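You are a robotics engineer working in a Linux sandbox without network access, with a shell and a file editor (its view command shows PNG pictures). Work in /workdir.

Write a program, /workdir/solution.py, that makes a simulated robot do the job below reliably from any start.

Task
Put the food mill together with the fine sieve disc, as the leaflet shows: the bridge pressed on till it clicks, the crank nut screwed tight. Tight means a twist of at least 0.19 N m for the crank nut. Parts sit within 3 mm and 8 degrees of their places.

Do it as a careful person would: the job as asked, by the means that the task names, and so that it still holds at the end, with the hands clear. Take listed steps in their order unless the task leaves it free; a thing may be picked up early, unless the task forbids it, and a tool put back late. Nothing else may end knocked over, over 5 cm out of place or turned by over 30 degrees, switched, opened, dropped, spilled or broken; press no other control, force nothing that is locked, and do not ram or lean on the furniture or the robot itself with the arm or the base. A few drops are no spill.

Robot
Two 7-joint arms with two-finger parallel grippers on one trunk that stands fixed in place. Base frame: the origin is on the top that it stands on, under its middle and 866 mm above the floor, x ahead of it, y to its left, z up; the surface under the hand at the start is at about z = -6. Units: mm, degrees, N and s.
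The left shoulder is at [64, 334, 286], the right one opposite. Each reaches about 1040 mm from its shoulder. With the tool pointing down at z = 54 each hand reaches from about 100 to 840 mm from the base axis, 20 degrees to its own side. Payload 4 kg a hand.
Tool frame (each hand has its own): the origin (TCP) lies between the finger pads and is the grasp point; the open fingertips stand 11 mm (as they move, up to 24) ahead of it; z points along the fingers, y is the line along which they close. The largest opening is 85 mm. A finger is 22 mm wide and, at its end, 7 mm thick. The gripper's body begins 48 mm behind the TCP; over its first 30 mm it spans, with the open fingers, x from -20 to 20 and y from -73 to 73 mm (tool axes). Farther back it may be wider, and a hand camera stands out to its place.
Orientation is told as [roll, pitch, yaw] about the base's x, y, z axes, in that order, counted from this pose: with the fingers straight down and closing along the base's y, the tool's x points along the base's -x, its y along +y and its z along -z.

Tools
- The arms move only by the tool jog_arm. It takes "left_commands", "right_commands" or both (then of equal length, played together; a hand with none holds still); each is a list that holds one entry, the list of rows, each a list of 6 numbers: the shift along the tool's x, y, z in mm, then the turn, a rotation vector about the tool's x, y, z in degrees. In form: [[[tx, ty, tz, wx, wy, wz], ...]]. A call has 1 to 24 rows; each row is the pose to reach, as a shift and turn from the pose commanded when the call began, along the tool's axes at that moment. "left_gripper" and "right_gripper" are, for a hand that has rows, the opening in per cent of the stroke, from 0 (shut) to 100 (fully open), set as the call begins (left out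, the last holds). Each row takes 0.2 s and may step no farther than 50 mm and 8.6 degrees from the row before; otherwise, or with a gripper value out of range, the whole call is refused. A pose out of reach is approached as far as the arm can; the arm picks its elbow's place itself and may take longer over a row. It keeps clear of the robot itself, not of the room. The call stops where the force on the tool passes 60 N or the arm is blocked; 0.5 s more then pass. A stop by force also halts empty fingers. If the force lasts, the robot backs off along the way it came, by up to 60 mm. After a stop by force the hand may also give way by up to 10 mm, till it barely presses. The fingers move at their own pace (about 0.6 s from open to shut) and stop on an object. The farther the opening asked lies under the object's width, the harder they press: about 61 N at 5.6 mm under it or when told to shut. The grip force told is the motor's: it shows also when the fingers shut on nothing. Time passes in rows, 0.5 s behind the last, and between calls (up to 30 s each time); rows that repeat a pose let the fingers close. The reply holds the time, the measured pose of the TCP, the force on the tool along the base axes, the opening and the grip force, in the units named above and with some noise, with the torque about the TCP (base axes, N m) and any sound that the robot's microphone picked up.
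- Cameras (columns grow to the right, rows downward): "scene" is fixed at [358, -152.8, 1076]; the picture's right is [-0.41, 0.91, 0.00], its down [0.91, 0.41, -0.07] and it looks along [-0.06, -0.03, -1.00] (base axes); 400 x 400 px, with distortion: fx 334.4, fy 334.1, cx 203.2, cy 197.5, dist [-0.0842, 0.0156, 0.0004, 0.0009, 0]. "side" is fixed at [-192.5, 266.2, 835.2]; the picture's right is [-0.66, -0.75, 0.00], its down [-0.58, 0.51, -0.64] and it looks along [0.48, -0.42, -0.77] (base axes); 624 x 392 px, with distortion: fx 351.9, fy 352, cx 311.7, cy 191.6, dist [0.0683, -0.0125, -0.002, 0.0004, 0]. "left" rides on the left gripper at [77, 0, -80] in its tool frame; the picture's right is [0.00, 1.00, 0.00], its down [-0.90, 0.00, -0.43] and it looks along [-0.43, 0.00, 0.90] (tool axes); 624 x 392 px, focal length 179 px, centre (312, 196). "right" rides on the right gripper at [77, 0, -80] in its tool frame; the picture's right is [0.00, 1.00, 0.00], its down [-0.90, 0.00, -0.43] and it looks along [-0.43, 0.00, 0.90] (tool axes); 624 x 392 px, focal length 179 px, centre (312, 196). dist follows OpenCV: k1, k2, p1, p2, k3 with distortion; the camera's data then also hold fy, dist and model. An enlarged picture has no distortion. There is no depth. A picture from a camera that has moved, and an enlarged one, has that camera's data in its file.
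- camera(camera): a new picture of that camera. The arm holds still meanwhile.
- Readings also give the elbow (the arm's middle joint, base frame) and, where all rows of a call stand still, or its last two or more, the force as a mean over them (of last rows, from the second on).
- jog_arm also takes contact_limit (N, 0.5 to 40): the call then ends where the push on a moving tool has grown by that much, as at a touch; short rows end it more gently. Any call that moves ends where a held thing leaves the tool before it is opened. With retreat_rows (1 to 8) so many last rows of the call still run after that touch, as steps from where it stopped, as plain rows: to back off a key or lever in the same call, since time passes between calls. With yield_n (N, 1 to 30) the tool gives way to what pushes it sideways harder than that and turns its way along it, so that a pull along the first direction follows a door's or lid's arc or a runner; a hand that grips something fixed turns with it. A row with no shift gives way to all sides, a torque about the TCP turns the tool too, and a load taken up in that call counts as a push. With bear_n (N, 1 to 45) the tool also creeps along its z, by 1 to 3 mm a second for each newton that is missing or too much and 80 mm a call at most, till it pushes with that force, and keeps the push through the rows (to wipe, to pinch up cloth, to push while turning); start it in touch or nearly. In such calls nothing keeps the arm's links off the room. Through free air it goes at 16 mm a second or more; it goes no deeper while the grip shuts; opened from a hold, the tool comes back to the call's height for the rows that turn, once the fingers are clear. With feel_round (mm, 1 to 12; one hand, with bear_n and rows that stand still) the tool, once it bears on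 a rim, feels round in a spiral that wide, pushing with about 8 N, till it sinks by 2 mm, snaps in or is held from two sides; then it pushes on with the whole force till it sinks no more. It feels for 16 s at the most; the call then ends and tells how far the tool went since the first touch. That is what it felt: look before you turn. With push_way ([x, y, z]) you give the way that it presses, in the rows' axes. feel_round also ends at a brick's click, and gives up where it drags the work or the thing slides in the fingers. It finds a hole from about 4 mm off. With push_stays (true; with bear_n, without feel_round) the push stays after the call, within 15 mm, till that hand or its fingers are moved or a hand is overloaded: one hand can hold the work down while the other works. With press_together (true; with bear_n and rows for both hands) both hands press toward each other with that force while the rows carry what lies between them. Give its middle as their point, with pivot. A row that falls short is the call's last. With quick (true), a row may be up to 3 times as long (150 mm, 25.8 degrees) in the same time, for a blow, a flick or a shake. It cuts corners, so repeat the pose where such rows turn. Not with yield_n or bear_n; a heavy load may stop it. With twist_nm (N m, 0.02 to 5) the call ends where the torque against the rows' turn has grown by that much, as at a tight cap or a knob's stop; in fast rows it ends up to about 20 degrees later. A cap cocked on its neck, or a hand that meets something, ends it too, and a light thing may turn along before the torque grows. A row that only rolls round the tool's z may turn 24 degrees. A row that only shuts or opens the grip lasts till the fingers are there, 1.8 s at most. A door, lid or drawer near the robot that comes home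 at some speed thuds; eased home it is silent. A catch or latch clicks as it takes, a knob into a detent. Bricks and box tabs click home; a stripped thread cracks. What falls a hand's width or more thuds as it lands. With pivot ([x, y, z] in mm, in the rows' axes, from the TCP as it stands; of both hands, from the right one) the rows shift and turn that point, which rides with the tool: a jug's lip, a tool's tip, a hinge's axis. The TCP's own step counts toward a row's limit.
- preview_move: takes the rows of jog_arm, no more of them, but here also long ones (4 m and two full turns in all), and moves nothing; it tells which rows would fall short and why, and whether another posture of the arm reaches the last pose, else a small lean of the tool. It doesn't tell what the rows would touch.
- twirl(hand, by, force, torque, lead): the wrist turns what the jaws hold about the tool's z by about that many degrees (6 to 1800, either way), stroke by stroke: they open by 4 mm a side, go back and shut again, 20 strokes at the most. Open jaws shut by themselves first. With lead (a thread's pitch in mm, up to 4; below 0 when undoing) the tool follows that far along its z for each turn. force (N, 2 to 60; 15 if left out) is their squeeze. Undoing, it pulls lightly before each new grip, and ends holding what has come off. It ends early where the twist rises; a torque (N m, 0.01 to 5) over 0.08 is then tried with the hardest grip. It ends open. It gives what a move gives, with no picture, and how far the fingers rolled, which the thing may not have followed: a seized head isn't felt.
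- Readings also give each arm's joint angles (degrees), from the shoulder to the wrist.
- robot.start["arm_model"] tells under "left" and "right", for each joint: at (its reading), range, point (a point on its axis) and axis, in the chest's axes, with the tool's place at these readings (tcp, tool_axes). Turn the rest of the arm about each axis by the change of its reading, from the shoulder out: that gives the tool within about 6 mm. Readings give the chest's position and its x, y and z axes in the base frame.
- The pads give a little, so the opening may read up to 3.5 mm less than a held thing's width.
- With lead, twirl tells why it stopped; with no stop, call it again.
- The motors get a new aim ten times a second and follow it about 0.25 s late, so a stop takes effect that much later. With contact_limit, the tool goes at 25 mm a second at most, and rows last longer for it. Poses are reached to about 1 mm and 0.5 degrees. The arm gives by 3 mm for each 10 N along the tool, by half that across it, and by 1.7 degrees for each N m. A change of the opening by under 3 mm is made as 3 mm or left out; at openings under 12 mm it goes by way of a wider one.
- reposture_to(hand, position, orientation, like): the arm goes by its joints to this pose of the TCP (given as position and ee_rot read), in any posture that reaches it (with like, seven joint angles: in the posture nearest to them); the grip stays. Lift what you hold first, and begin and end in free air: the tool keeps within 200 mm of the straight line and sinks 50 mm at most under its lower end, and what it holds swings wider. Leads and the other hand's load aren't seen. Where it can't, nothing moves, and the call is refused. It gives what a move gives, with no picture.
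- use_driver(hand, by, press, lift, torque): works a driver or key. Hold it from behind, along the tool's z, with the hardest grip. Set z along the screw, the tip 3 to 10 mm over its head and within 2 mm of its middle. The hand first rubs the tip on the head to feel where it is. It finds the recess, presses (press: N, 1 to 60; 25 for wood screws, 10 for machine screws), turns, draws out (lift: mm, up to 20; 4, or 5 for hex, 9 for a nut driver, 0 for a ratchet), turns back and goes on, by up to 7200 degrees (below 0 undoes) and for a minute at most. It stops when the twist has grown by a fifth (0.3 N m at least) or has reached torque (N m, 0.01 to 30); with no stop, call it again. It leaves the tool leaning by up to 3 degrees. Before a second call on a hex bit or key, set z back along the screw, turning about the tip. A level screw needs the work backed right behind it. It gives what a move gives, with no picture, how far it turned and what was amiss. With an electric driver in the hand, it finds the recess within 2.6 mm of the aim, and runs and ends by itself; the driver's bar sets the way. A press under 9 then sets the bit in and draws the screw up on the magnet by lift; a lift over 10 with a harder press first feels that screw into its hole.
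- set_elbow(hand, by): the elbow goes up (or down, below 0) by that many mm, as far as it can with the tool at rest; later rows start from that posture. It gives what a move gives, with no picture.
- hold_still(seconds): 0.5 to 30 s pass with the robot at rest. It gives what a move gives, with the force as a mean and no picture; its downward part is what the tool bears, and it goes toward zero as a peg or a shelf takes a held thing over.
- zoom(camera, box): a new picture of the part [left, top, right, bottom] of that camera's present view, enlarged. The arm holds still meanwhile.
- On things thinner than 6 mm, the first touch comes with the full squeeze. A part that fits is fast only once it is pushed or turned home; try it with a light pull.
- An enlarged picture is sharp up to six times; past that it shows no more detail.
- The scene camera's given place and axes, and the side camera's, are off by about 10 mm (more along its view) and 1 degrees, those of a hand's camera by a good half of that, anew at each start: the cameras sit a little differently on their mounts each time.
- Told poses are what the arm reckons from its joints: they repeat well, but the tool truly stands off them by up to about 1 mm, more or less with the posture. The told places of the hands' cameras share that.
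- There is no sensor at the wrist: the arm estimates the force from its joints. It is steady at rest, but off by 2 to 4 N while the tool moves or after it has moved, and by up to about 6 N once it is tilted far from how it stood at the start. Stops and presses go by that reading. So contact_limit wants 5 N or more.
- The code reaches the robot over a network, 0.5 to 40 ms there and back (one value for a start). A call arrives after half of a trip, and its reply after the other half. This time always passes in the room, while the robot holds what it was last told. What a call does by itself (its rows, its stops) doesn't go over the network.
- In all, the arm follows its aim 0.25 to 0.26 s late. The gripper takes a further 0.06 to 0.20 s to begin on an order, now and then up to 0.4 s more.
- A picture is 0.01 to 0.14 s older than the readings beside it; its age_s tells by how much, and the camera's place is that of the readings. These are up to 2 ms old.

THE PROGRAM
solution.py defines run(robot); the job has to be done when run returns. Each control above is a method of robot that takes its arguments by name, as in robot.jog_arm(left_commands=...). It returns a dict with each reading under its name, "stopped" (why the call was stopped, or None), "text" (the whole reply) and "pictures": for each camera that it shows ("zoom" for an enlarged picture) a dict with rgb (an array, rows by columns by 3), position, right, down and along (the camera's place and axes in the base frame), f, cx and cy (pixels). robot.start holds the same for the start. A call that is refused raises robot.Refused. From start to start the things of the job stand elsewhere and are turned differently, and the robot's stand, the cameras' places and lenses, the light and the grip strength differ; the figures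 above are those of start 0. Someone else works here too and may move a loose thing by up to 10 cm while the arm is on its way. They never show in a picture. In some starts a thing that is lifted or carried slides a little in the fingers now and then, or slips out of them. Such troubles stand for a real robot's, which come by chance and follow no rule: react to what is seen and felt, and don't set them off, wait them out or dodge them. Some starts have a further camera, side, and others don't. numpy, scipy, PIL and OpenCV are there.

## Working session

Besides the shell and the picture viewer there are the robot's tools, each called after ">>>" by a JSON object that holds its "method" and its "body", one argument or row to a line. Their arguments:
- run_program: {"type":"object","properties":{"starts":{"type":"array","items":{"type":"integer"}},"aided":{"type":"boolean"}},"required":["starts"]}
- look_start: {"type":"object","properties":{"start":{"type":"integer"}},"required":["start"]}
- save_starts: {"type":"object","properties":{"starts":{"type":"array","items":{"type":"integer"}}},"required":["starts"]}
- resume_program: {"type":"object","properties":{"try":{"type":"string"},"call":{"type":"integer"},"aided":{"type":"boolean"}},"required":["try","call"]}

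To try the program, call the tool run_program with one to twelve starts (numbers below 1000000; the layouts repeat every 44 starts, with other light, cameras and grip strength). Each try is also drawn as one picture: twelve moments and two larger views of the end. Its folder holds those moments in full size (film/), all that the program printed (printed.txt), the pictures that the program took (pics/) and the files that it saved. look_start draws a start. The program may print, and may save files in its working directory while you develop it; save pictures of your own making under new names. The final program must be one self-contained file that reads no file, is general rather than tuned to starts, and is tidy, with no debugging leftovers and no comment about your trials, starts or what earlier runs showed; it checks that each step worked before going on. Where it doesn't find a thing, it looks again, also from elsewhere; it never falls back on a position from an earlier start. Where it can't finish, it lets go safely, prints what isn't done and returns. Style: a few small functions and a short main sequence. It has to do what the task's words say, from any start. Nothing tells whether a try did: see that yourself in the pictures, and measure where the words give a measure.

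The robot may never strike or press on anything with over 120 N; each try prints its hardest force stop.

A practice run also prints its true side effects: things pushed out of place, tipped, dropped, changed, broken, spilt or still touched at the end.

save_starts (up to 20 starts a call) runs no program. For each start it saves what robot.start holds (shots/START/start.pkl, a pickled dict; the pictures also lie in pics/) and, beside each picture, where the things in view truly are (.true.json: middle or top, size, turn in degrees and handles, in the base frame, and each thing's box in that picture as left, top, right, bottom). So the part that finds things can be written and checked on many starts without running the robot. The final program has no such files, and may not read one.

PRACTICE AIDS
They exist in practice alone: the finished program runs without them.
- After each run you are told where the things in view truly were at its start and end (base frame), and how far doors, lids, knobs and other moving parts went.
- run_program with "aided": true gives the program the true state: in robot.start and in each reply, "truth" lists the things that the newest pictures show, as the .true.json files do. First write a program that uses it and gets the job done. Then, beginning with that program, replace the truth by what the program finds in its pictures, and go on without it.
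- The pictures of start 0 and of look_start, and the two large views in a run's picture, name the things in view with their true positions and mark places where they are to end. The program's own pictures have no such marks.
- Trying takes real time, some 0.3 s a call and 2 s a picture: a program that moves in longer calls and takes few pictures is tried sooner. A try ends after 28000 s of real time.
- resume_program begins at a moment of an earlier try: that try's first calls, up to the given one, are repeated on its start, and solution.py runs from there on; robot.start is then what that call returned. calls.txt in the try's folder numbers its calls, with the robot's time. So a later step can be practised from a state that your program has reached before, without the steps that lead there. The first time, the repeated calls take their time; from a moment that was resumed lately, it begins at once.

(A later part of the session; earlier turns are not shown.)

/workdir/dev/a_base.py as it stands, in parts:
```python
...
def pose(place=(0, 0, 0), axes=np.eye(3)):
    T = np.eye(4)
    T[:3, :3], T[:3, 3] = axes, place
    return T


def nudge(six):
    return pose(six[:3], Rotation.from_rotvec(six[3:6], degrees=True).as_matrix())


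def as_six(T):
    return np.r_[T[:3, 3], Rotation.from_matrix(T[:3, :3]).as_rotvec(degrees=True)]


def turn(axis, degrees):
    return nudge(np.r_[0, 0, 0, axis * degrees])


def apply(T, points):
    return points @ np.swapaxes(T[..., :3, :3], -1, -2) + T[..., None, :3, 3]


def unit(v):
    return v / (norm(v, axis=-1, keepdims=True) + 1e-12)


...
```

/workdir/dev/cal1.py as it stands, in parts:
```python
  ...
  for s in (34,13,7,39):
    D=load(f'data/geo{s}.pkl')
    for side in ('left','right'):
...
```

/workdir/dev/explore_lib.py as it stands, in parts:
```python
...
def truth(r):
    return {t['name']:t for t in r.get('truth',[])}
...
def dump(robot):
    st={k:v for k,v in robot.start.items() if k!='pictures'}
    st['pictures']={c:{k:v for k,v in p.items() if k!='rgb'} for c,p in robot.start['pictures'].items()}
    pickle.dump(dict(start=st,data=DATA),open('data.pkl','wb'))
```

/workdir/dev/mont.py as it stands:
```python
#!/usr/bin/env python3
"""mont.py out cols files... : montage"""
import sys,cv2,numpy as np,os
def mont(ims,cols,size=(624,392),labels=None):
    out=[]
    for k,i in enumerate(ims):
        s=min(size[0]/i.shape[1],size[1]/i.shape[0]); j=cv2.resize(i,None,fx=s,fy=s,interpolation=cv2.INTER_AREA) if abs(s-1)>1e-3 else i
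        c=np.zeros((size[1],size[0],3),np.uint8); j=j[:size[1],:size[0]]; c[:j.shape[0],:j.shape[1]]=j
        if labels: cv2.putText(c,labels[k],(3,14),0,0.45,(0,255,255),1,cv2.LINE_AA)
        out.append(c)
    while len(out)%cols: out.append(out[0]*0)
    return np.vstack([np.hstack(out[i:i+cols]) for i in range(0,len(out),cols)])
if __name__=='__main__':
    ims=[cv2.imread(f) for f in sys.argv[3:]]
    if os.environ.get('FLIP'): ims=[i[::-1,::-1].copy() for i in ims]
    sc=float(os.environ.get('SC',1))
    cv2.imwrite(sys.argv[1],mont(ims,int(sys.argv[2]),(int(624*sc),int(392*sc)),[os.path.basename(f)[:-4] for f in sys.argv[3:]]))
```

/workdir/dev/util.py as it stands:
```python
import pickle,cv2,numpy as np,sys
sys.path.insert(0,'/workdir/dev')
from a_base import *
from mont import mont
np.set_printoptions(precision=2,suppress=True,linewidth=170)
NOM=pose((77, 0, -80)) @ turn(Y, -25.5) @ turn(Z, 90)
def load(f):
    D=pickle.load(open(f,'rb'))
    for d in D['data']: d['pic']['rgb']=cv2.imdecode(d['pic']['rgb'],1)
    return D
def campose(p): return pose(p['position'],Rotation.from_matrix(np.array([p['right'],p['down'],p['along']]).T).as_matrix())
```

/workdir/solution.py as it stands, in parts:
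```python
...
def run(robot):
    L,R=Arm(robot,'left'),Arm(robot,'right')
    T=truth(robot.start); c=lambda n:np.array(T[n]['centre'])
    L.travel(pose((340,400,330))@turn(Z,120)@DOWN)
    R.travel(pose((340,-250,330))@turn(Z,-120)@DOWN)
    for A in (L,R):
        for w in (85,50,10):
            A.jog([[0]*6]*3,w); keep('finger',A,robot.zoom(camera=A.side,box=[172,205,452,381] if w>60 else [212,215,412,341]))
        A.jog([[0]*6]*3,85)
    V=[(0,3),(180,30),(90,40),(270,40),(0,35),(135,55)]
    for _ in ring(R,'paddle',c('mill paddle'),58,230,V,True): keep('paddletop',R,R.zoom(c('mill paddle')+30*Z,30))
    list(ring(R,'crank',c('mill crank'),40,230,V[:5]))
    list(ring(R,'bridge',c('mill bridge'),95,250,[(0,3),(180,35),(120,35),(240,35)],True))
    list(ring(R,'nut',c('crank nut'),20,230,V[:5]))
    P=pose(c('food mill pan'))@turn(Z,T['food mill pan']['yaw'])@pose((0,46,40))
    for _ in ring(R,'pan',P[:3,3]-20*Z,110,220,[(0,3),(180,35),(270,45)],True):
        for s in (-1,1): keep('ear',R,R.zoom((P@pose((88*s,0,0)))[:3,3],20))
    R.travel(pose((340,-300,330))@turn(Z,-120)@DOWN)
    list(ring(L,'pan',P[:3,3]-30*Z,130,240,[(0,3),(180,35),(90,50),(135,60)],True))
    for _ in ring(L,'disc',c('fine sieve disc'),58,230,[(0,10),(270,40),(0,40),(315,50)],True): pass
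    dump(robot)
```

```bash
cd /workdir; cat > dev/geo.py <<'E'
"""offline joint fit of geometry, mounts and poses"""
from util import *
import json,os
def ring(r,z,x=0,y=0,n=36,span=(0,360)):
    a=np.radians(np.linspace(*span,n+1)); return np.c_[x+r*np.cos(a),y+r*np.sin(a),np.zeros(n+1)+z]
def lathe(prof,x=0,n=36): return np.vstack([ring(r,z,x,0,n)[:-1] for r,z in prof])
def box(xs,ys,zs): return np.array([(x,y,z) for x in xs for y in ys for z in zs],float)
def rect(xs,ys,z): return np.array([(xs[i],ys[j],z) for i,j in ((0,0),(0,1),(1,1),(1,0),(0,0))],float)
pm=lambda a:(-a,a)
class Shape:
    def __init__(s,solids,lines=(),hide=(),sp=1.5):
        s.V=np.vstack(list(solids)+[l for l,n in lines]);E=[];o=0;s.planes=[]
        for pts in solids:
            h=ConvexHull(pts);s.planes.append(np.unique(h.equations.round(5),axis=0))
            for i,(tri,nb) in enumerate(zip(h.simplices,h.neighbors)):
                for k,j in enumerate(nb):
                    n1,n2=h.equations[i,:3],h.equations[j,:3];c=n1@n2
                    if j>i and c<0.9999: E.append((o+tri[k-1],o+tri[k-2],*n1,*n2,c<0.93))
            o+=len(pts)
        for l,n in lines:
            E+=[(o+i,o+i+1,*n,*n,1) for i in range(len(l)-1)];o+=len(l)
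        for pts in hide: s.planes.append(np.unique(ConvexHull(pts).equations.round(5),axis=0))
        E=np.array(E,float);a,b=E[:,0].astype(int),E[:,1].astype(int)
        n=np.maximum(1,np.round(norm(s.V[a]-s.V[b],axis=1)/sp)).astype(int);i=np.repeat(np.arange(len(E)),n)
        s.t=np.concatenate([(np.arange(k)+.5)/k for k in n])[:,None];s.a,s.b=a[i],b[i]
        s.P=s.at(s.V);s.T=unit(s.V[s.b]-s.V[s.a]);s.n1,s.n2,s.cr=E[i,2:5],E[i,5:8],E[i,8]>0
    def at(s,V,k=slice(None)): return V[s.a[k]]*(1-s.t[k])+V[s.b[k]]*s.t[k]
    def vis(s,eye):
        d=eye-s.P;f1,f2=(d*s.n1).sum(1)>0,(d*s.n2).sum(1)>0
        k=np.flatnonzero((f1^f2)|(f1&s.cr))
        for pl in s.planes:
            f0=s.P[k]@pl[:,:3].T+pl[:,3]+0.1;fe=pl[:,:3]@eye+pl[:,3]+0.1
            t=f0/(f0-fe+1e-12)
            hid=np.where(f0>fe,t,0).max(1).clip(0)<np.where(f0<fe,t,1).min(1)
            k=k[~hid]
        return k
def edges(rgb):
    img=cv2.GaussianBlur(rgb.astype('f4'),(0,0),1.1)
    lev=cv2.GaussianBlur(img.mean(2),(0,0),8)[...,None]+25
    gx,gy=(cv2.Sobel(img,-1,i,1-i)/lev for i in (1,0))
    a,b,c=(gx*gx).sum(2),(gy*gy).sum(2),(gx*gy).sum(2)
    th=np.arctan2(2*c,a-b)/2;mag=np.sqrt((a+b+np.hypot(2*c,a-b))/2)
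    dx,dy=np.cos(th),np.sin(th);lo=max(0.08,2.5*np.median(mag))
    e=cv2.Canny((mag*dx*1000).astype('i2'),(mag*dy*1000).astype('i2'),lo*1000,lo*1800,L2gradient=True)
    v,u=np.nonzero(e);dx,dy=dx[v,u],dy[v,u]
    m0,m1,m2=(map_coordinates(mag,[v+k*dy,u+k*dx],order=1) for k in (-1,0,1))
    t=np.clip((m0-m2)/(2*(m0-2*m1+m2)-1e-9),-.7,.7)
    return np.c_[u+t*dx,v+t*dy],th[v,u]
class Vw:
    def __init__(s,d,told):
        p=d['pic'];s.d=d;s.rgb=p['rgb'];s.f=p['f'];s.c=np.array([p['cx'],p['cy']])-0.5;s.tool=campose(p)@inv(told)
        s.uv,s.th=edges(s.rgb);s.trees={};s.dx=np.zeros(6)
    def pix(s,C): return C[...,:2]/C[...,2:]*s.f+s.c
    def match(s,uv,n,w):
        w=round(w,1);lam=w*1.6
        if w not in s.trees: s.trees={w:cKDTree(np.c_[s.uv,lam*np.cos(2*s.th),lam*np.sin(2*s.th)])}
        th=np.arctan2(n[:,1],n[:,0]);d,i=s.trees[w].query(np.c_[uv,lam*np.cos(2*th),lam*np.sin(2*th)],distance_upper_bound=w)
        ok=np.isfinite(d);return ok,s.uv[i[ok]]
G0=dict(b_w=12.5,b_t=6.3,b_p0=29,b_p1=65,b_pt=8,b_pw=12.5,b_rc=8,b_re=3.65,b_xe=88,
 c_h=11.5,c_ht=10,c_sq=4,c_aw=8.5,c_a0=3,c_a1=9,c_len=73.5,c_kx=63,c_nr=6.5,c_nz=16,c_kr=10,c_k0=19,c_k1=39,c_tr=6,c_tz=43.2,
 n_r=13,n_z0=3,n_z1=12,n_fr=12.2,n_h=13.3,n_br=4.85,n_hr=3.3,
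 d_r=51,d_t=3,d_hr=10.5,d_hz=17,d_pr=3.25,d_p1=29,d_tr=2,d_tz=30.7,
 p_hr=10.5,p_hz=17,p_sr=6.7,p_s1=58,p_s2r=5.5,p_s2=61,p_sq=3.7,p_q1=72,p_tr=2.9,p_t1=81,p_ttr=2.2,p_tz=82,p_R=47,p_a0=0,p_a1=210,p_zo0=-9,p_zo1=-9,p_zi0=10,p_zi1=10,
 m_ro=78.5,m_ri=76,m_ew=12.5,m_ex=100,m_et=4,m_px=88,m_pr=3.25,m_p1=9.5,m_ptr=2,m_ptz=11,m_lr=46,m_lz=-62,m_wr=52,m_wz=-52,m_h0=97,m_h1=150,m_h2=168,m_hr0=7,m_hr1=9,m_hr2=7,m_hz=-10,m_br=55,m_bz=-66,
 f_y0=1.0,f_y1=7.35,f_len=37.5,f_yb=-0.3,f_tip=-1.0,f_L=57.49,f_y=5.7,f_x=11)
class NS(dict): __getattr__=dict.__getitem__
def model(name,g,gap=0):
    g=NS(g)
    if name=='bridge':
        return [box(pm(100),pm(g.b_w),(0,g.b_t))]+[box((s*g.b_p0,s*g.b_p1),pm(g.b_pw),(g.b_t-.5,g.b_pt)) for s in (1,-1)],[(ring(r,g.b_t,x),Z) for r,x in ((g.b_rc,0),(g.b_re,g.b_xe),(g.b_re,-g.b_xe))]
    if name=='crank':
        return [box(pm(g.c_h),pm(g.c_h),(0,g.c_ht)),box((g.c_h-1,g.c_len),pm(g.c_aw),(g.c_a0,g.c_a1)),lathe([(g.c_nr,g.c_a1),(g.c_nr,g.c_nz+1)],g.c_kx),lathe([(g.c_nr,g.c_nz),(g.c_kr,g.c_k0),(g.c_kr,g.c_k1),(g.c_tr,g.c_tz)],g.c_kx)],[(rect(pm(g.c_sq),pm(g.c_sq),g.c_ht),Z)]
    if name=='nut':
        return [lathe([(g.n_r,g.n_z0),(g.n_r,g.n_z1),(g.n_fr,g.n_h)])],[(ring(r,g.n_h),Z) for r in (g.n_br,g.n_hr)]
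    if name=='disc':
        return [lathe([(g.d_r,0),(g.d_r,g.d_t)],n=72),lathe([(g.d_hr,g.d_t),(g.d_hr,g.d_hz)]),lathe([(g.d_pr,g.d_hz),(g.d_pr,g.d_p1),(g.d_tr,g.d_tz)])],[]
    if name=='paddle':
        o=ring(g.p_R,np.linspace(g.p_zo0,g.p_zo1,37),span=(g.p_a0,g.p_a1));i=ring(g.p_hr,np.linspace(g.p_zi0,g.p_zi1,37),span=(g.p_a0,g.p_a1))
        return [lathe([(g.p_hr,0),(g.p_hr,g.p_hz)]),lathe([(g.p_sr,g.p_hz),(g.p_sr,g.p_s1),(g.p_s2r,g.p_s2)]),box(pm(g.p_sq),pm(g.p_sq),(g.p_s2,g.p_q1)),lathe([(g.p_tr,g.p_q1-1),(g.p_tr,g.p_t1),(g.p_ttr,g.p_tz)])],[(np.vstack([i[:1],o,i[-1:]]),Z)]
    if name=='pan':
        h=lathe([(g.m_hr0,g.m_h0),(g.m_hr1,g.m_h1),(g.m_hr2,g.m_h2)]);h=np.c_[h[:,0],-h[:,2],h[:,1]+g.m_hz]
        wall=[np.vstack([ring(r,z,n=1,span=(a,a+15)) for r,z in ((g.m_ri+.5,-1),(g.m_ro-.5,-1),(g.m_wr+1,g.m_wz),(g.m_wr+3,g.m_wz))]) for a in range(0,360,15)]
        return [box((s*(g.m_ro-1),s*g.m_ex),pm(g.m_ew),(-g.m_et,0)) for s in (1,-1)]+[lathe([(g.m_pr,0),(g.m_pr,g.m_p1),(g.m_ptr,g.m_ptz)],s*g.m_px) for s in (1,-1)]+[h],[(ring(r,z,n=96),Z) for r,z in ((g.m_ro,0),(g.m_ri,0),(g.m_lr,g.m_lz),(g.m_wr,g.m_wz))],wall
    if name=='finger':
        tip=11+np.sqrt(g.f_L**2-(gap/2-g.f_y)**2)-np.sqrt(g.f_L**2-(42.5-g.f_y)**2);L=[];b=tip-g.f_len;x=g.f_x
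        for s in (1,-1):
            y0,y1,yb=(s*(gap/2+k) for k in (g.f_y0,g.f_y1,g.f_yb))
            L+=[np.array([(x,y0,tip-4),(x,y0,b),(x,y1,b),(x,y1,tip-4)]),np.array([(x,y0,tip+g.f_tip),(x,y1,tip+g.f_tip)]),np.array([(-x,yb,tip-6),(-x,yb,b)])]
        return [],[(l,X) for l in L],[],0.5
def verts(m): return np.vstack(list(m[0])+[l for l,n in m[1]])
TOLD={'left':NOM@pose((2.97,-0.45,1.53)),'right':NOM@pose((-0.62,-0.06,0.07))}
PART={'paddletop':'paddle','ear':'pan'}
def scl(s): return np.diag([s,s,s,1.])
class Problem:
    def __init__(p,starts):
        p.views=[];p.truth={}
        for s in starts:
            D=load(f'data/geo{s}.pkl');p.truth[s]={t['name']:t for t in D['start']['truth']}
            for d in D['data']:
                if d['tag']=='wide': continue
                v=Vw(d,TOLD[d['side']]);v.s=s;v.part=PART.get(d['tag'],d['tag']);v.side=d['side'];p.views.append(v)
        if os.path.exists('data/geostate.pkl'): p.G,p.T,p.S=pickle.load(open('data/geostate.pkl','rb'));p.G={**G0,**p.G}
    def save(p): pickle.dump((p.G,p.T,p.S),open('data/geostate.pkl','wb'))
    def M(p,v,dm=np.zeros(6),dp=np.zeros(6),ds=0,dv=np.zeros(6)):
        m=p.T[v.s,v.side]@nudge(dm)
        if v.part=='finger': return inv(m)
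        return inv(v.tool@nudge(v.dx+dv)@m)@p.T[v.s,v.part]@nudge(dp)@scl(p.S[v.s]+ds/100)
    def samples(p,v,cache):
        key=(v.part,v.d['gap'] if v.part=='finger' else 0)
        if key not in cache: cache[key]=Shape(*model(v.part,p.G,key[1]))
        sh=cache[key];M=p.M(v);k=sh.vis(inv(M)[:3,3]);uv=v.pix(apply(M,sh.P[k]));t=unit(v.pix(apply(M,sh.P[k]+.1*sh.T[k]))-uv)
        return sh,key,M,k,uv,np.c_[-t[:,1],t[:,0]]
    def step(p,w,parts,free=(),mounts=True,scale=True,starts=None,perview=True):
        idx={};rows=[];cache={};dV={};st={}
        def col(key,n=1,sig=None):
            if key not in idx: idx[key]=(sum(x[1] for x in idx.values()),n,sig)
            return list(range(idx[key][0],idx[key][0]+n))
        for v in p.views:
            if v.part not in parts or (v.part!='finger' and (v.s,v.part) not in p.T) or (starts and v.s not in starts): continue
            sh,key,M,k,uv,n=p.samples(v,cache);ok,q=v.match(uv,n,w)
            ins=((uv>0)&(uv<v.rgb.shape[1::-1])).all(1).sum()
            k,uv,n=k[ok],uv[ok],n[ok];P=sh.P[k];r=((q-uv)*n).sum(1)
            d=lambda M2,P2=P:((v.pix(apply(M2,P2))-uv)*n).sum(1)/1e-3
            J=[];c=[];I=np.eye(6)*1e-3
            if mounts: J+=[d(p.M(v,dm=e)) for e in I];c+=col(('T',v.s,v.side),6,[5]*3+[1]*3)
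            if v.part!='finger':
                J+=[d(p.M(v,dp=e)) for e in I];c+=col(('T',v.s,v.part),6,[3]*5+[1e-3 if v.part in('nut','disc') else 3])
                if scale: J+=[d(p.M(v,ds=1e-3))];c+=col(('S',v.s),1,[1])
                if perview: J+=[d(p.M(v,dv=e)) for e in I];c+=col(('V',v),6,[.03]*3+[.003]*3)
            for g in free:
                if g[0]!={'pan':'m'}.get(v.part,v.part[0]): continue
                if (key,g) not in dV: dV[key,g]=verts(model(v.part,{**p.G,g:p.G[g]+1e-3},key[1]))
                J+=[d(M,sh.at(dV[key,g],k))];c+=col(('G',g),1,[1])
            wt=1/(1+(r/(w/3))**2)**2;rows.append((np.array(J).T,c,r,wt));st.setdefault(v.part,[]).append((len(r)/max(ins,1),np.median(abs(r)) if len(r) else 9))
        N=sum(x[1] for x in idx.values());H=np.zeros((N,N));b=np.zeros(N)
        for J,c,r,wt in rows: H[np.ix_(c,c)]+=J.T@(J*wt[:,None]);b[c]+=J.T@(wt*r)
        for key,(o,n,sig) in idx.items():
            i=np.arange(o,o+n);H[i,i]+=1/np.array(sig)**2
            if key[0]=='V': b[i]-=key[1].dx/np.array(sig)**2
        x=np.linalg.solve(H,b)
        for key,(o,n,sig) in idx.items():
            if key[0]=='T': p.T[key[1:]]=p.T[key[1:]]@nudge(x[o:o+6])
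            elif key[0]=='S': p.S[key[1]]+=x[o]/100
            elif key[0]=='V': key[1].dx=key[1].dx+x[o:o+6]
            else: p.G[key[1]]+=x[o]
        return {k:np.mean(v,0).round(2).tolist() for k,v in st.items()}
    def draw(p,sel,out,cols=3,size=(624,392),showedges=False):
        ims=[];cache={}
        for v in p.views:
            if not sel(v): continue
            sh,key,M,k,uv,n=p.samples(v,cache);ok,_=v.match(uv,n,2);im=v.rgb[...,::-1].copy()
            if showedges: im[np.round(v.uv[:,1]).astype(int).clip(0,im.shape[0]-1),np.round(v.uv[:,0]).astype(int).clip(0,im.shape[1]-1)]=(255,0,0)
            for q,o in zip(np.round(uv).astype(int),ok): cv2.circle(im,(int(q[0]),int(q[1])),1 if not o else 0,(0,255,0) if o else (255,0,255),-1)
            ims.append(im[::-1,::-1].copy())
        cv2.imwrite(out,mont(ims,cols,size))
    def show(p,pre): print({k:round(float(v),2) for k,v in p.G.items() if k[0] in pre})
E
cat > tmp/g1.py <<'E'
import sys;sys.path.insert(0,'dev')
from geo import *
p=Problem([34,13,7,39]);p.G=dict(G0);p.T={};p.S={}
for s,T in p.truth.items():
    p.S[s]=S=T['mill bridge']['size'][0]/200
    for h in ('left','right'): p.T[s,h]=NOM.copy()
    for n,full,c in (('bridge','mill bridge',(0,0,4)),('crank','mill crank',(31,0,21.6)),('nut','crank nut',(0,0,6.6)),('disc','fine sieve disc',(0,0,15.3)),('paddle','mill paddle',(0,12,35)),('pan','food mill pan',(0,-45,-43))):
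        t=T[full]
        if t['tilt']==0: p.T[s,n]=pose(t['centre'])@turn(Z,t['yaw'])@pose(-S*np.array(c))
for w in (30,20,20,10,10,6,4,3,3): r=p.step(w,['finger'])
print(r)
for s in p.S: print(s,[as_six(inv(NOM)@p.T[s,h]) for h in ('left','right')])
p.draw(lambda v:v.part=='finger' and v.d['gap']<60 and v.d['gap']>30,'tmp/a.png',4,(468,294))
p.save()
E
python3 tmp/g1.py
```

```text
{'finger': [0.51, 0.86]}
34 [array([ 3.61,  1.69,  5.36,  1.23, -1.37,  0.62]), array([ 1.02,  6.05, -2.15,  1.91, -1.16,  0.14])]
13 [array([ 3.16,  0.77,  1.54,  0.88, -1.11,  1.82]), array([-0.23, -1.98,  3.79, -1.48, -0.35,  0.47])]
7 [array([-3.78, -3.24,  3.93, -0.87,  1.68, -1.25]), array([-0.4 ,  1.81,  5.09,  2.06,  0.14, -0.2 ])]
39 [array([ 1.25,  2.64,  0.67,  1.57, -1.02, -0.14]), array([ 0.63,  0.07,  1.28, -0.98, -0.63,  0.36])]
```

View /workdir/tmp/a.png

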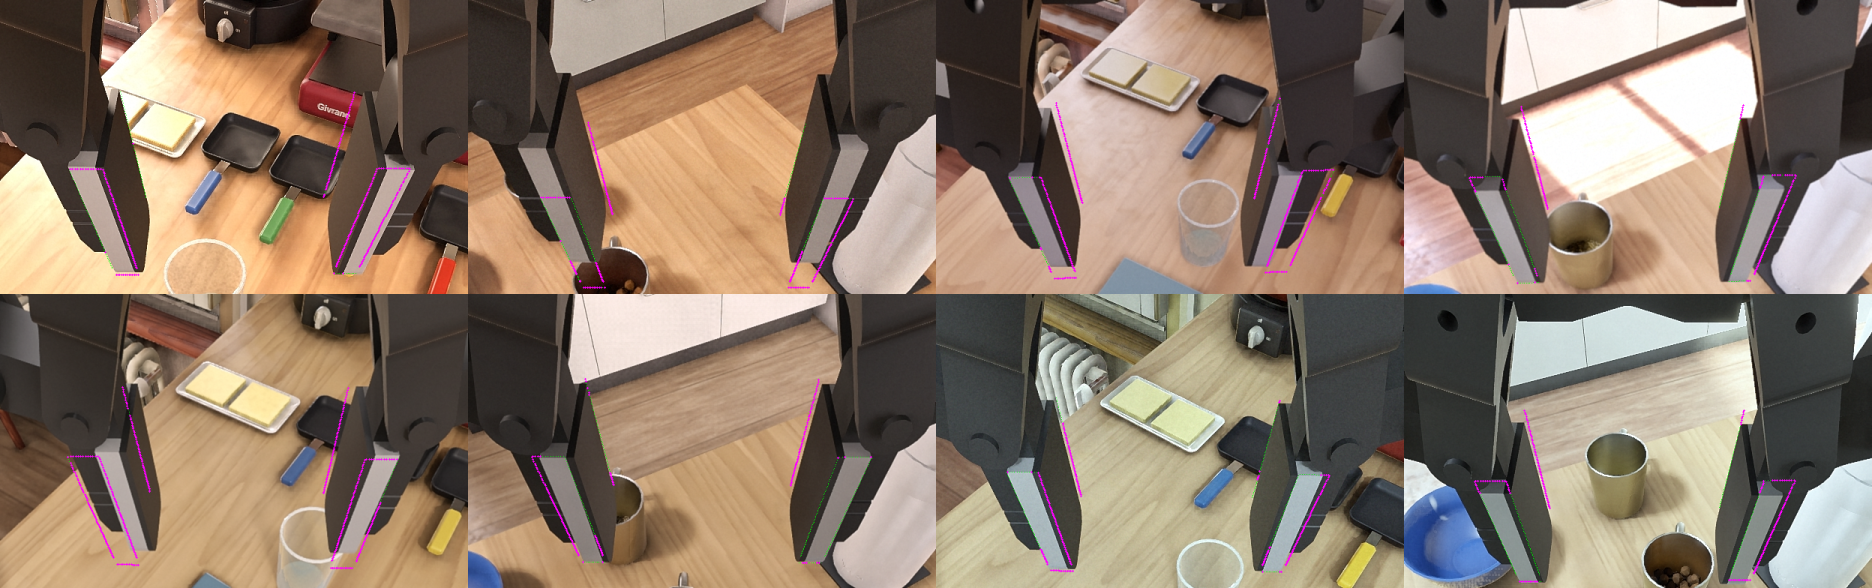

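```bash
cd /workdir; cat >> dev/geo.py <<'E'
from scipy.optimize import differential_evolution
def chamfer(v):
    if not hasattr(v,'dt'):
        H,W=v.rgb.shape[:2];u,w=np.round(v.uv).astype(int).clip(0,[W-1,H-1]).T;out=[]
        for k in range(8):
            m=np.ones((H,W),'u1');s=np.cos(2*(v.th-k*np.pi/8))>0.8;m[w[s],u[s]]=0
            d=cv2.distanceTransform(m,cv2.DIST_L2,3);d[[0,-1]]=d[:,[0,-1]]=30;out.append(np.minimum(d*4,255).astype('u1'))
        v.dt=np.array(out)
    return v.dt
def nudges(x):
    T=np.tile(np.eye(4),(len(x),1,1));T[:,:3,3]=x[:,:3];T[:,:3,:3]=Rotation.from_rotvec(x[:,3:],degrees=True).as_matrix();return T
def rate(v,M,P,n):
    uv=v.pix(apply(M,P));dt=chamfer(v);b=np.round(np.arctan2(n[:,1],n[:,0])/np.pi*8).astype(int)%8
    d=dt[b,(uv[...,1]+.5).astype(int).clip(0,dt.shape[1]-1),(uv[...,0]+.5).astype(int).clip(0,dt.shape[2]-1)]/4
    return (1/(1+d/3)).mean(-1)
def hunt(p,views,spread):
    J=[];cache={}
    for v in views:
        sh,key,M,k,uv,n=p.samples(v,cache);e=max(1,len(k)//120);J.append((v,M,sh.P[k[::e]],n[::e]))
    r=differential_evolution(lambda x:-sum(rate(v,M@nudges(x.T),P,n) for v,M,P,n in J)/len(J),[(-s,s) for s in spread],vectorized=True,updating='deferred',popsize=30,maxiter=120,polish=False,tol=0.002,seed=1,strategy='randtobest1bin',recombination=0.95)
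    return nudge(r.x),-r.fun,r.nit
E
cat > tmp/g2.py <<'E'
import sys,time;sys.path.insert(0,'dev')
from geo import *
p=Problem([34,13,7,39])
for s in p.S:
    for h in ('left','right'):
        p.T[s,h]=NOM.copy();t=time.time()
        D,sc,n=hunt(p,[v for v in p.views if v.part=='finger' and v.s==s and v.side==h],[14]*3+[2]*3)
        p.T[s,h]=inv(D)@NOM;print(s,h,round(sc,2),n,round(time.time()-t,1),as_six(inv(NOM)@p.T[s,h]))
for w in (6,4,3,3): r=p.step(w,['finger'])
for w in (6,4,3,3,2,2,2): r=p.step(w,['finger'],['f_y0','f_y1','f_yb','f_tip'])
print(r);p.show('f')
for s in p.S: print(s,[as_six(inv(NOM)@p.T[s,h]) for h in ('left','right')])
for (s,n) in list(p.T):
    if n in ('left','right'): continue
    D,sc,k=hunt(p,[v for v in p.views if v.part==n and v.s==s],[5]*3+[.1,.1,2]);p.T[s,n]=p.T[s,n]@D;print(s,n,round(sc,2),as_six(D))
p.save()
p.draw(lambda v:v.s==34 and v.part=='paddle','tmp/a.png',3)
E
python3 tmp/g2.py
```

```text
34 left 0.68 54 0.2 [-1.22  3.65  7.8   1.91  0.88 -0.96]
34 right 0.67 46 0.2 [-4.19  0.37  8.76  1.83  0.97 -0.65]
13 left 0.69 50 0.2 [-1.79  0.2  -6.01  1.99 -0.35  0.28]
13 right 0.7 47 0.2 [-0.75  1.78 -0.02 -0.03 -0.06  0.48]
7 left 0.69 53 0.2 [ 3.7  -2.5  -2.51  1.7  -0.41 -0.58]
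7 right 0.71 52 0.2 [ 0.13 -1.08  5.67  0.06 -0.07  0.07]
39 left 0.66 52 0.2 [-2.21  1.3   1.03  0.6   0.03 -0.78]
39 right 0.71 59 0.2 [ 0.55  4.09 -2.12  0.53 -0.72 -0.06]
{'finger': [0.62, 0.21]}
{'f_y0': 0.71, 'f_y1': 7.35, 'f_len': 37.5, 'f_yb': -0.76, 'f_tip': -3.3, 'f_L': 57.49, 'f_y': 5.7, 'f_x': 11.0}
34 [array([ 0.17,  2.1 ,  8.95,  0.65,  0.03, -0.6 ]), array([-1.78, -2.22, 10.27, -0.22, -0.41, -0.08])]
13 [array([-2.93, -1.18, -4.98,  0.96,  0.33,  0.09]), array([-1.49,  1.21,  0.75, -0.53,  0.32,  0.17])]
7 [array([ 3.17, -4.19, -1.54,  0.45, -0.05, -0.64]), array([ 1.69, -1.92,  6.44, -0.65, -0.91,  0.44])]
39 [array([-1.44,  0.62,  1.81,  0.06, -0.41, -0.56]), array([-0.88,  3.06, -1.34, -0.31,  0.02, -0.41])]
34 bridge 0.74 [-1.45  0.61 -1.17  0.08 -0.04  0.43]
34 crank 0.62 [-1.34  0.34 -0.04  0.05 -0.08  0.31]
34 nut 0.68 [-0.16  0.2  -1.72  0.03  0.07  1.58]
34 disc 0.68 [-0.1  -0.19 -1.   -0.08  0.05  1.96]
34 paddle 0.49 [-0.96  0.65 -0.86  0.06  0.04  1.01]
34 pan 0.4 [-0.23 -0.65 -0.83 -0.08 -0.04 -0.01]
13 bridge 0.69 [ 0.31 -0.75  1.64  0.03 -0.    0.46]
13 crank 0.59 [-1.2  -1.44  1.09 -0.06 -0.01  0.51]
13 nut 0.62 [ 0.84  0.47 -0.55 -0.07  0.07 -1.96]
13 disc 0.78 [-0.76 -0.39  0.01  0.1   0.09  1.87]
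13 pan 0.39 [-0.83 -0.83 -1.13  0.    0.1   0.75]
7 bridge 0.71 [-0.18 -2.43  0.63 -0.08 -0.04 -0.04]
7 crank 0.53 [-3.35 -1.7   2.22  0.08 -0.02  0.12]
7 disc 0.76 [-0.24 -0.02  0.01 -0.08  0.09 -0.52]
7 pan 0.41 [-0.72 -2.15  0.14 -0.03  0.09  0.23]
39 bridge 0.72 [ 0.87  0.21 -2.69  0.04 -0.03 -0.17]
39 crank 0.59 [ 0.17 -0.78  0.48 -0.   -0.07  0.66]
39 disc 0.71 [-0.07 -0.75  0.01 -0.02 -0.07  1.99]
39 paddle 0.49 [ 0.05  1.42 -0.13  0.06 -0.05  0.67]
39 pan 0.41 [ 0.95 -0.54 -1.63  0.07 -0.03 -0.72]
```

View /workdir/tmp/a.png

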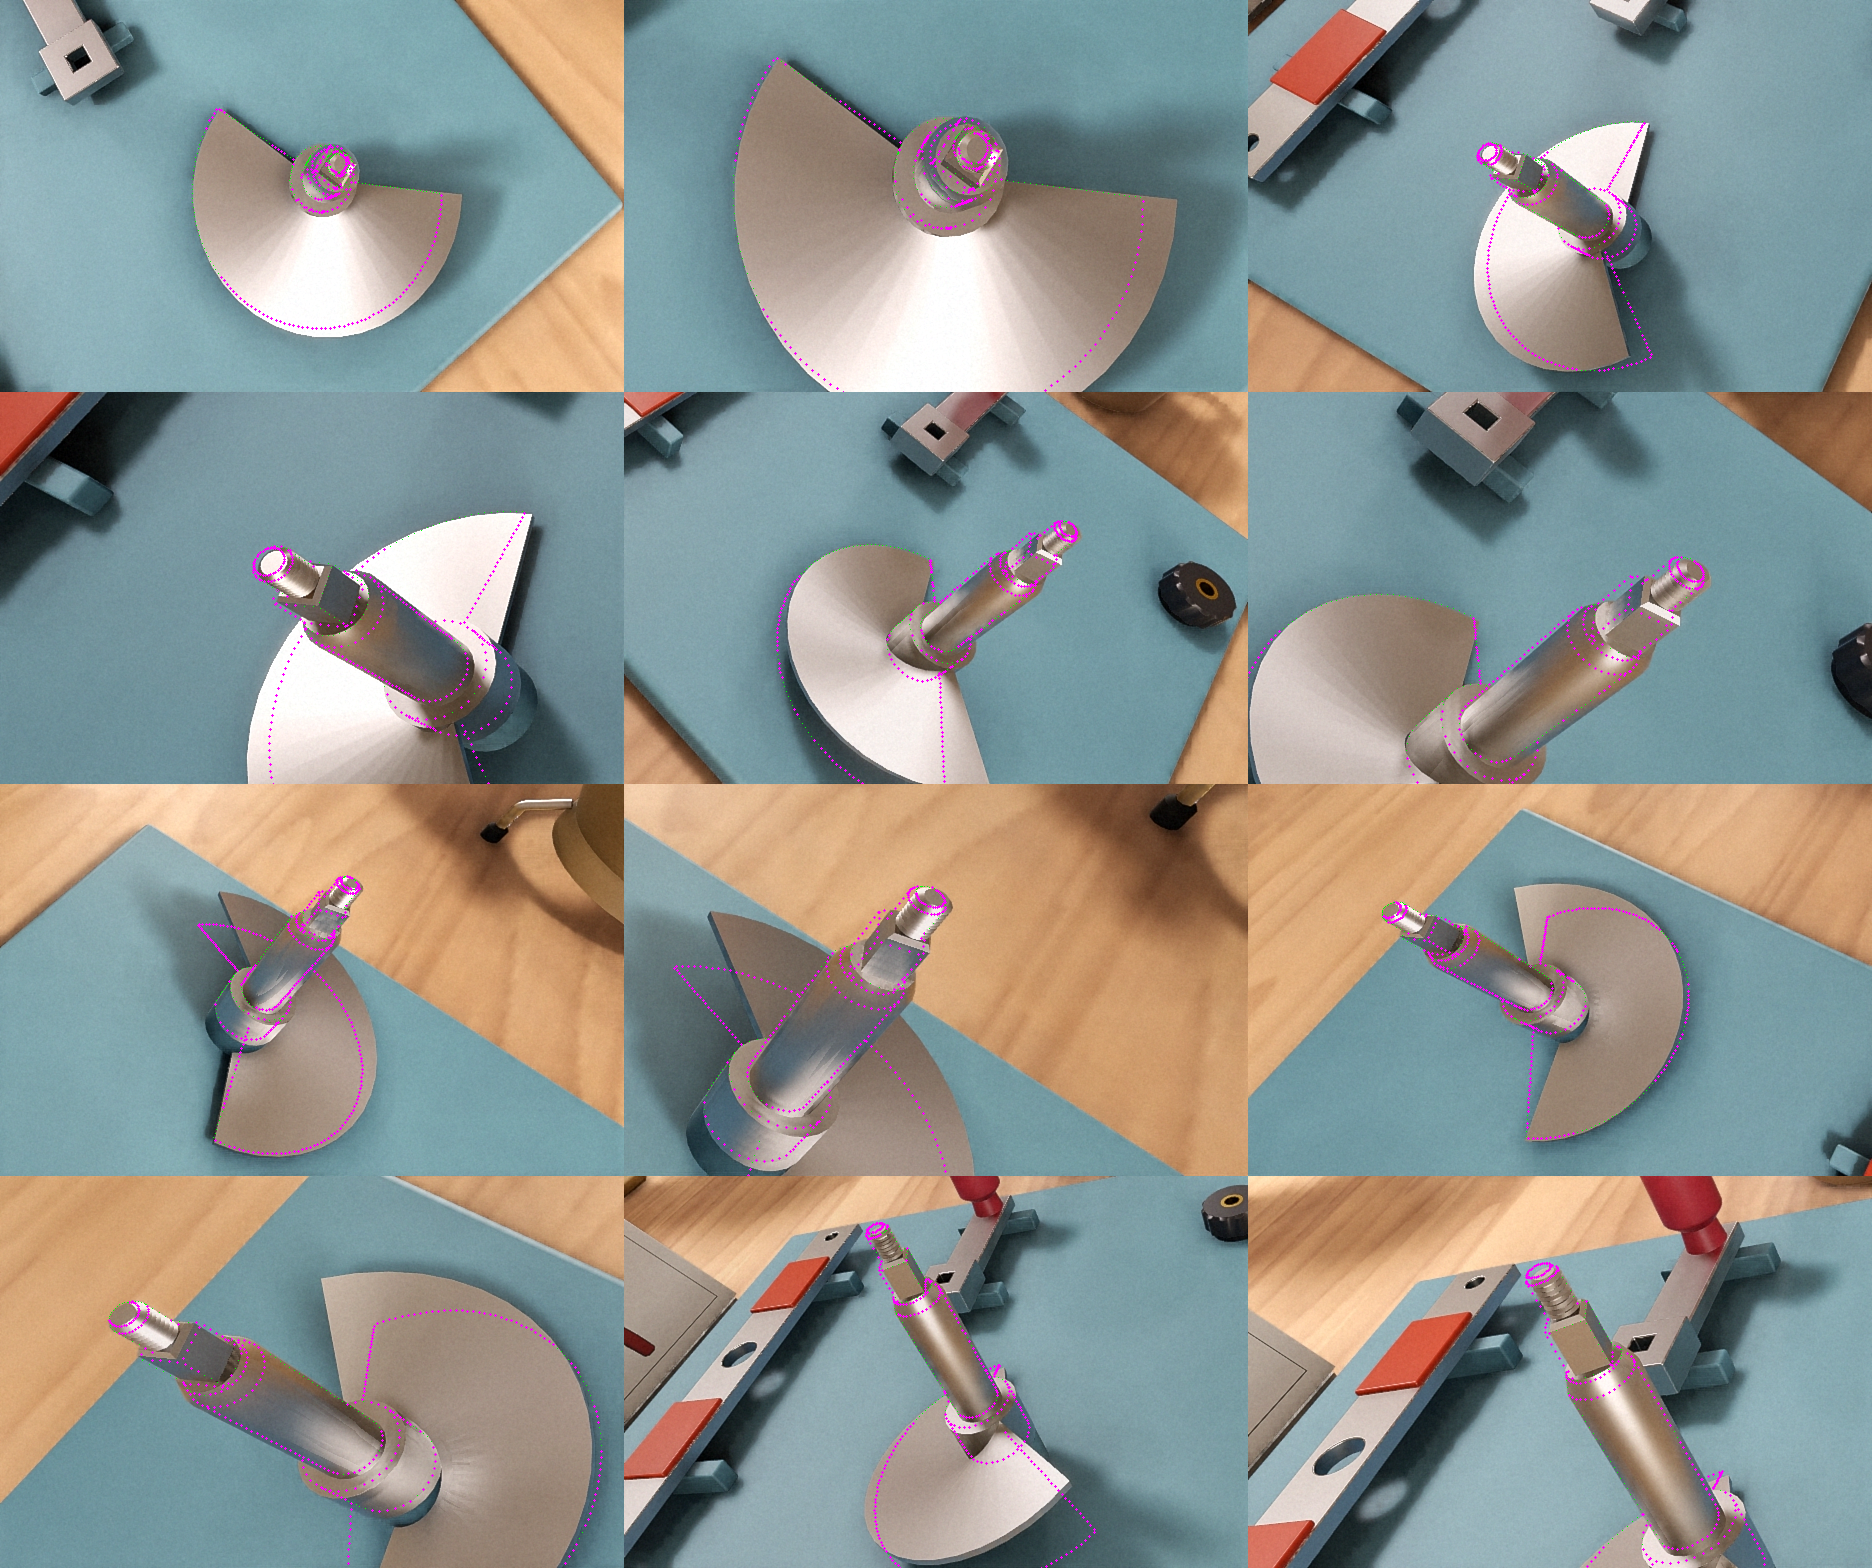

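```bash
cd /workdir; python3 - <<'E'
import re
s=open('dev/geo.py').read()
s=s.replace("box(pm(g.p_sq),pm(g.p_sq),(g.p_s2,g.p_q1))","np.vstack([box(pm(g.p_sq),pm(g.p_sq),(g.p_s2,g.p_q1)),box(pm(g.p_sq2),pm(g.p_sq2),(g.p_q2,))])").replace("p_q1=72,","p_q1=71,p_sq2=2.9,p_q2=72.5,")
s=s.replace("[(ring(r,z,n=96),Z) for r,z in ((g.m_ro,0)","[(ring(r,z,n=96),Z) for r,z in ((g.m_ro,0)")
s=s.replace("(x,y0,tip-4)","(x,y0,tip-7)").replace("(x,y1,tip-4)","(x,y1,tip-7)").replace("(-x,yb,tip-6)","(-x,yb,tip-8)")
open('dev/geo.py','w').write(s)
E
cat > tmp/g3.py <<'E'
import sys,time;sys.path.insert(0,'dev')
from geo import *
p=Problem([34,13,7,39])
p.G.update(p_zo0=-9,p_zo1=9,p_zi0=-1,p_zi1=17,p_q1=71,f_len=40)
print(p.step(8,['finger'],['f_len'],mounts=False),p.step(8,['finger'],['f_len'],mounts=False),p.step(8,['finger'],['f_len'],mounts=False));p.show('f')
for w in (20,20,15,10,10): p.step(w,['paddle'],['p_zo0','p_zo1','p_zi0','p_zi1'],mounts=False,scale=False,perview=False)
p.show('p')
for w in (15,10,10,6): p.step(w,['pan'],['m_lr','m_lz','m_wr','m_wz','m_hz','m_hr0','m_hr1','m_h0','m_h2'],mounts=False,scale=False,perview=False)
p.show('m');p.save()
p.draw(lambda v:v.s==34 and (v.part=='pan' and (v.side=='left' or v.d['tag']=='ear')) or (v.s==13 and v.part=='finger' and v.side=='right' and v.d['gap']<60),'tmp/a.png',3)
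E
python3 tmp/g3.py
```

```text
{'finger': [0.82, 0.37]} {'finger': [0.81, 0.37]} {'finger': [0.81, 0.37]}
{'f_y0': 0.71, 'f_y1': 7.35, 'f_len': 40.59, 'f_yb': -0.76, 'f_tip': -3.3, 'f_L': 57.49, 'f_y': 5.7, 'f_x': 11.0}
{'p_hr': 10.5, 'p_hz': 17.0, 'p_sr': 6.7, 'p_s1': 58.0, 'p_s2r': 5.5, 'p_s2': 61.0, 'p_sq': 3.7, 'p_q1': 71.0, 'p_sq2': 2.9, 'p_q2': 72.5, 'p_tr': 2.9, 'p_t1': 81.0, 'p_ttr': 2.2, 'p_tz': 82.0, 'p_R': 47.0, 'p_a0': 0.0, 'p_a1': 210.0, 'p_zo0': -12.97, 'p_zo1': 13.22, 'p_zi0': -2.83, 'p_zi1': 16.78}
{'m_ro': 78.5, 'm_ri': 76.0, 'm_ew': 12.5, 'm_ex': 100.0, 'm_et': 4.0, 'm_px': 88.0, 'm_pr': 3.25, 'm_p1': 9.5, 'm_ptr': 2.0, 'm_ptz': 11.0, 'm_lr': 46.06, 'm_lz': -63.66, 'm_wr': 51.5, 'm_wz': -57.32, 'm_h0': 95.51, 'm_h1': 150.0, 'm_h2': 166.75, 'm_hr0': 7.25, 'm_hr1': 9.64, 'm_hr2': 7.0, 'm_hz': -9.97, 'm_br': 55.0, 'm_bz': -66.0}
```

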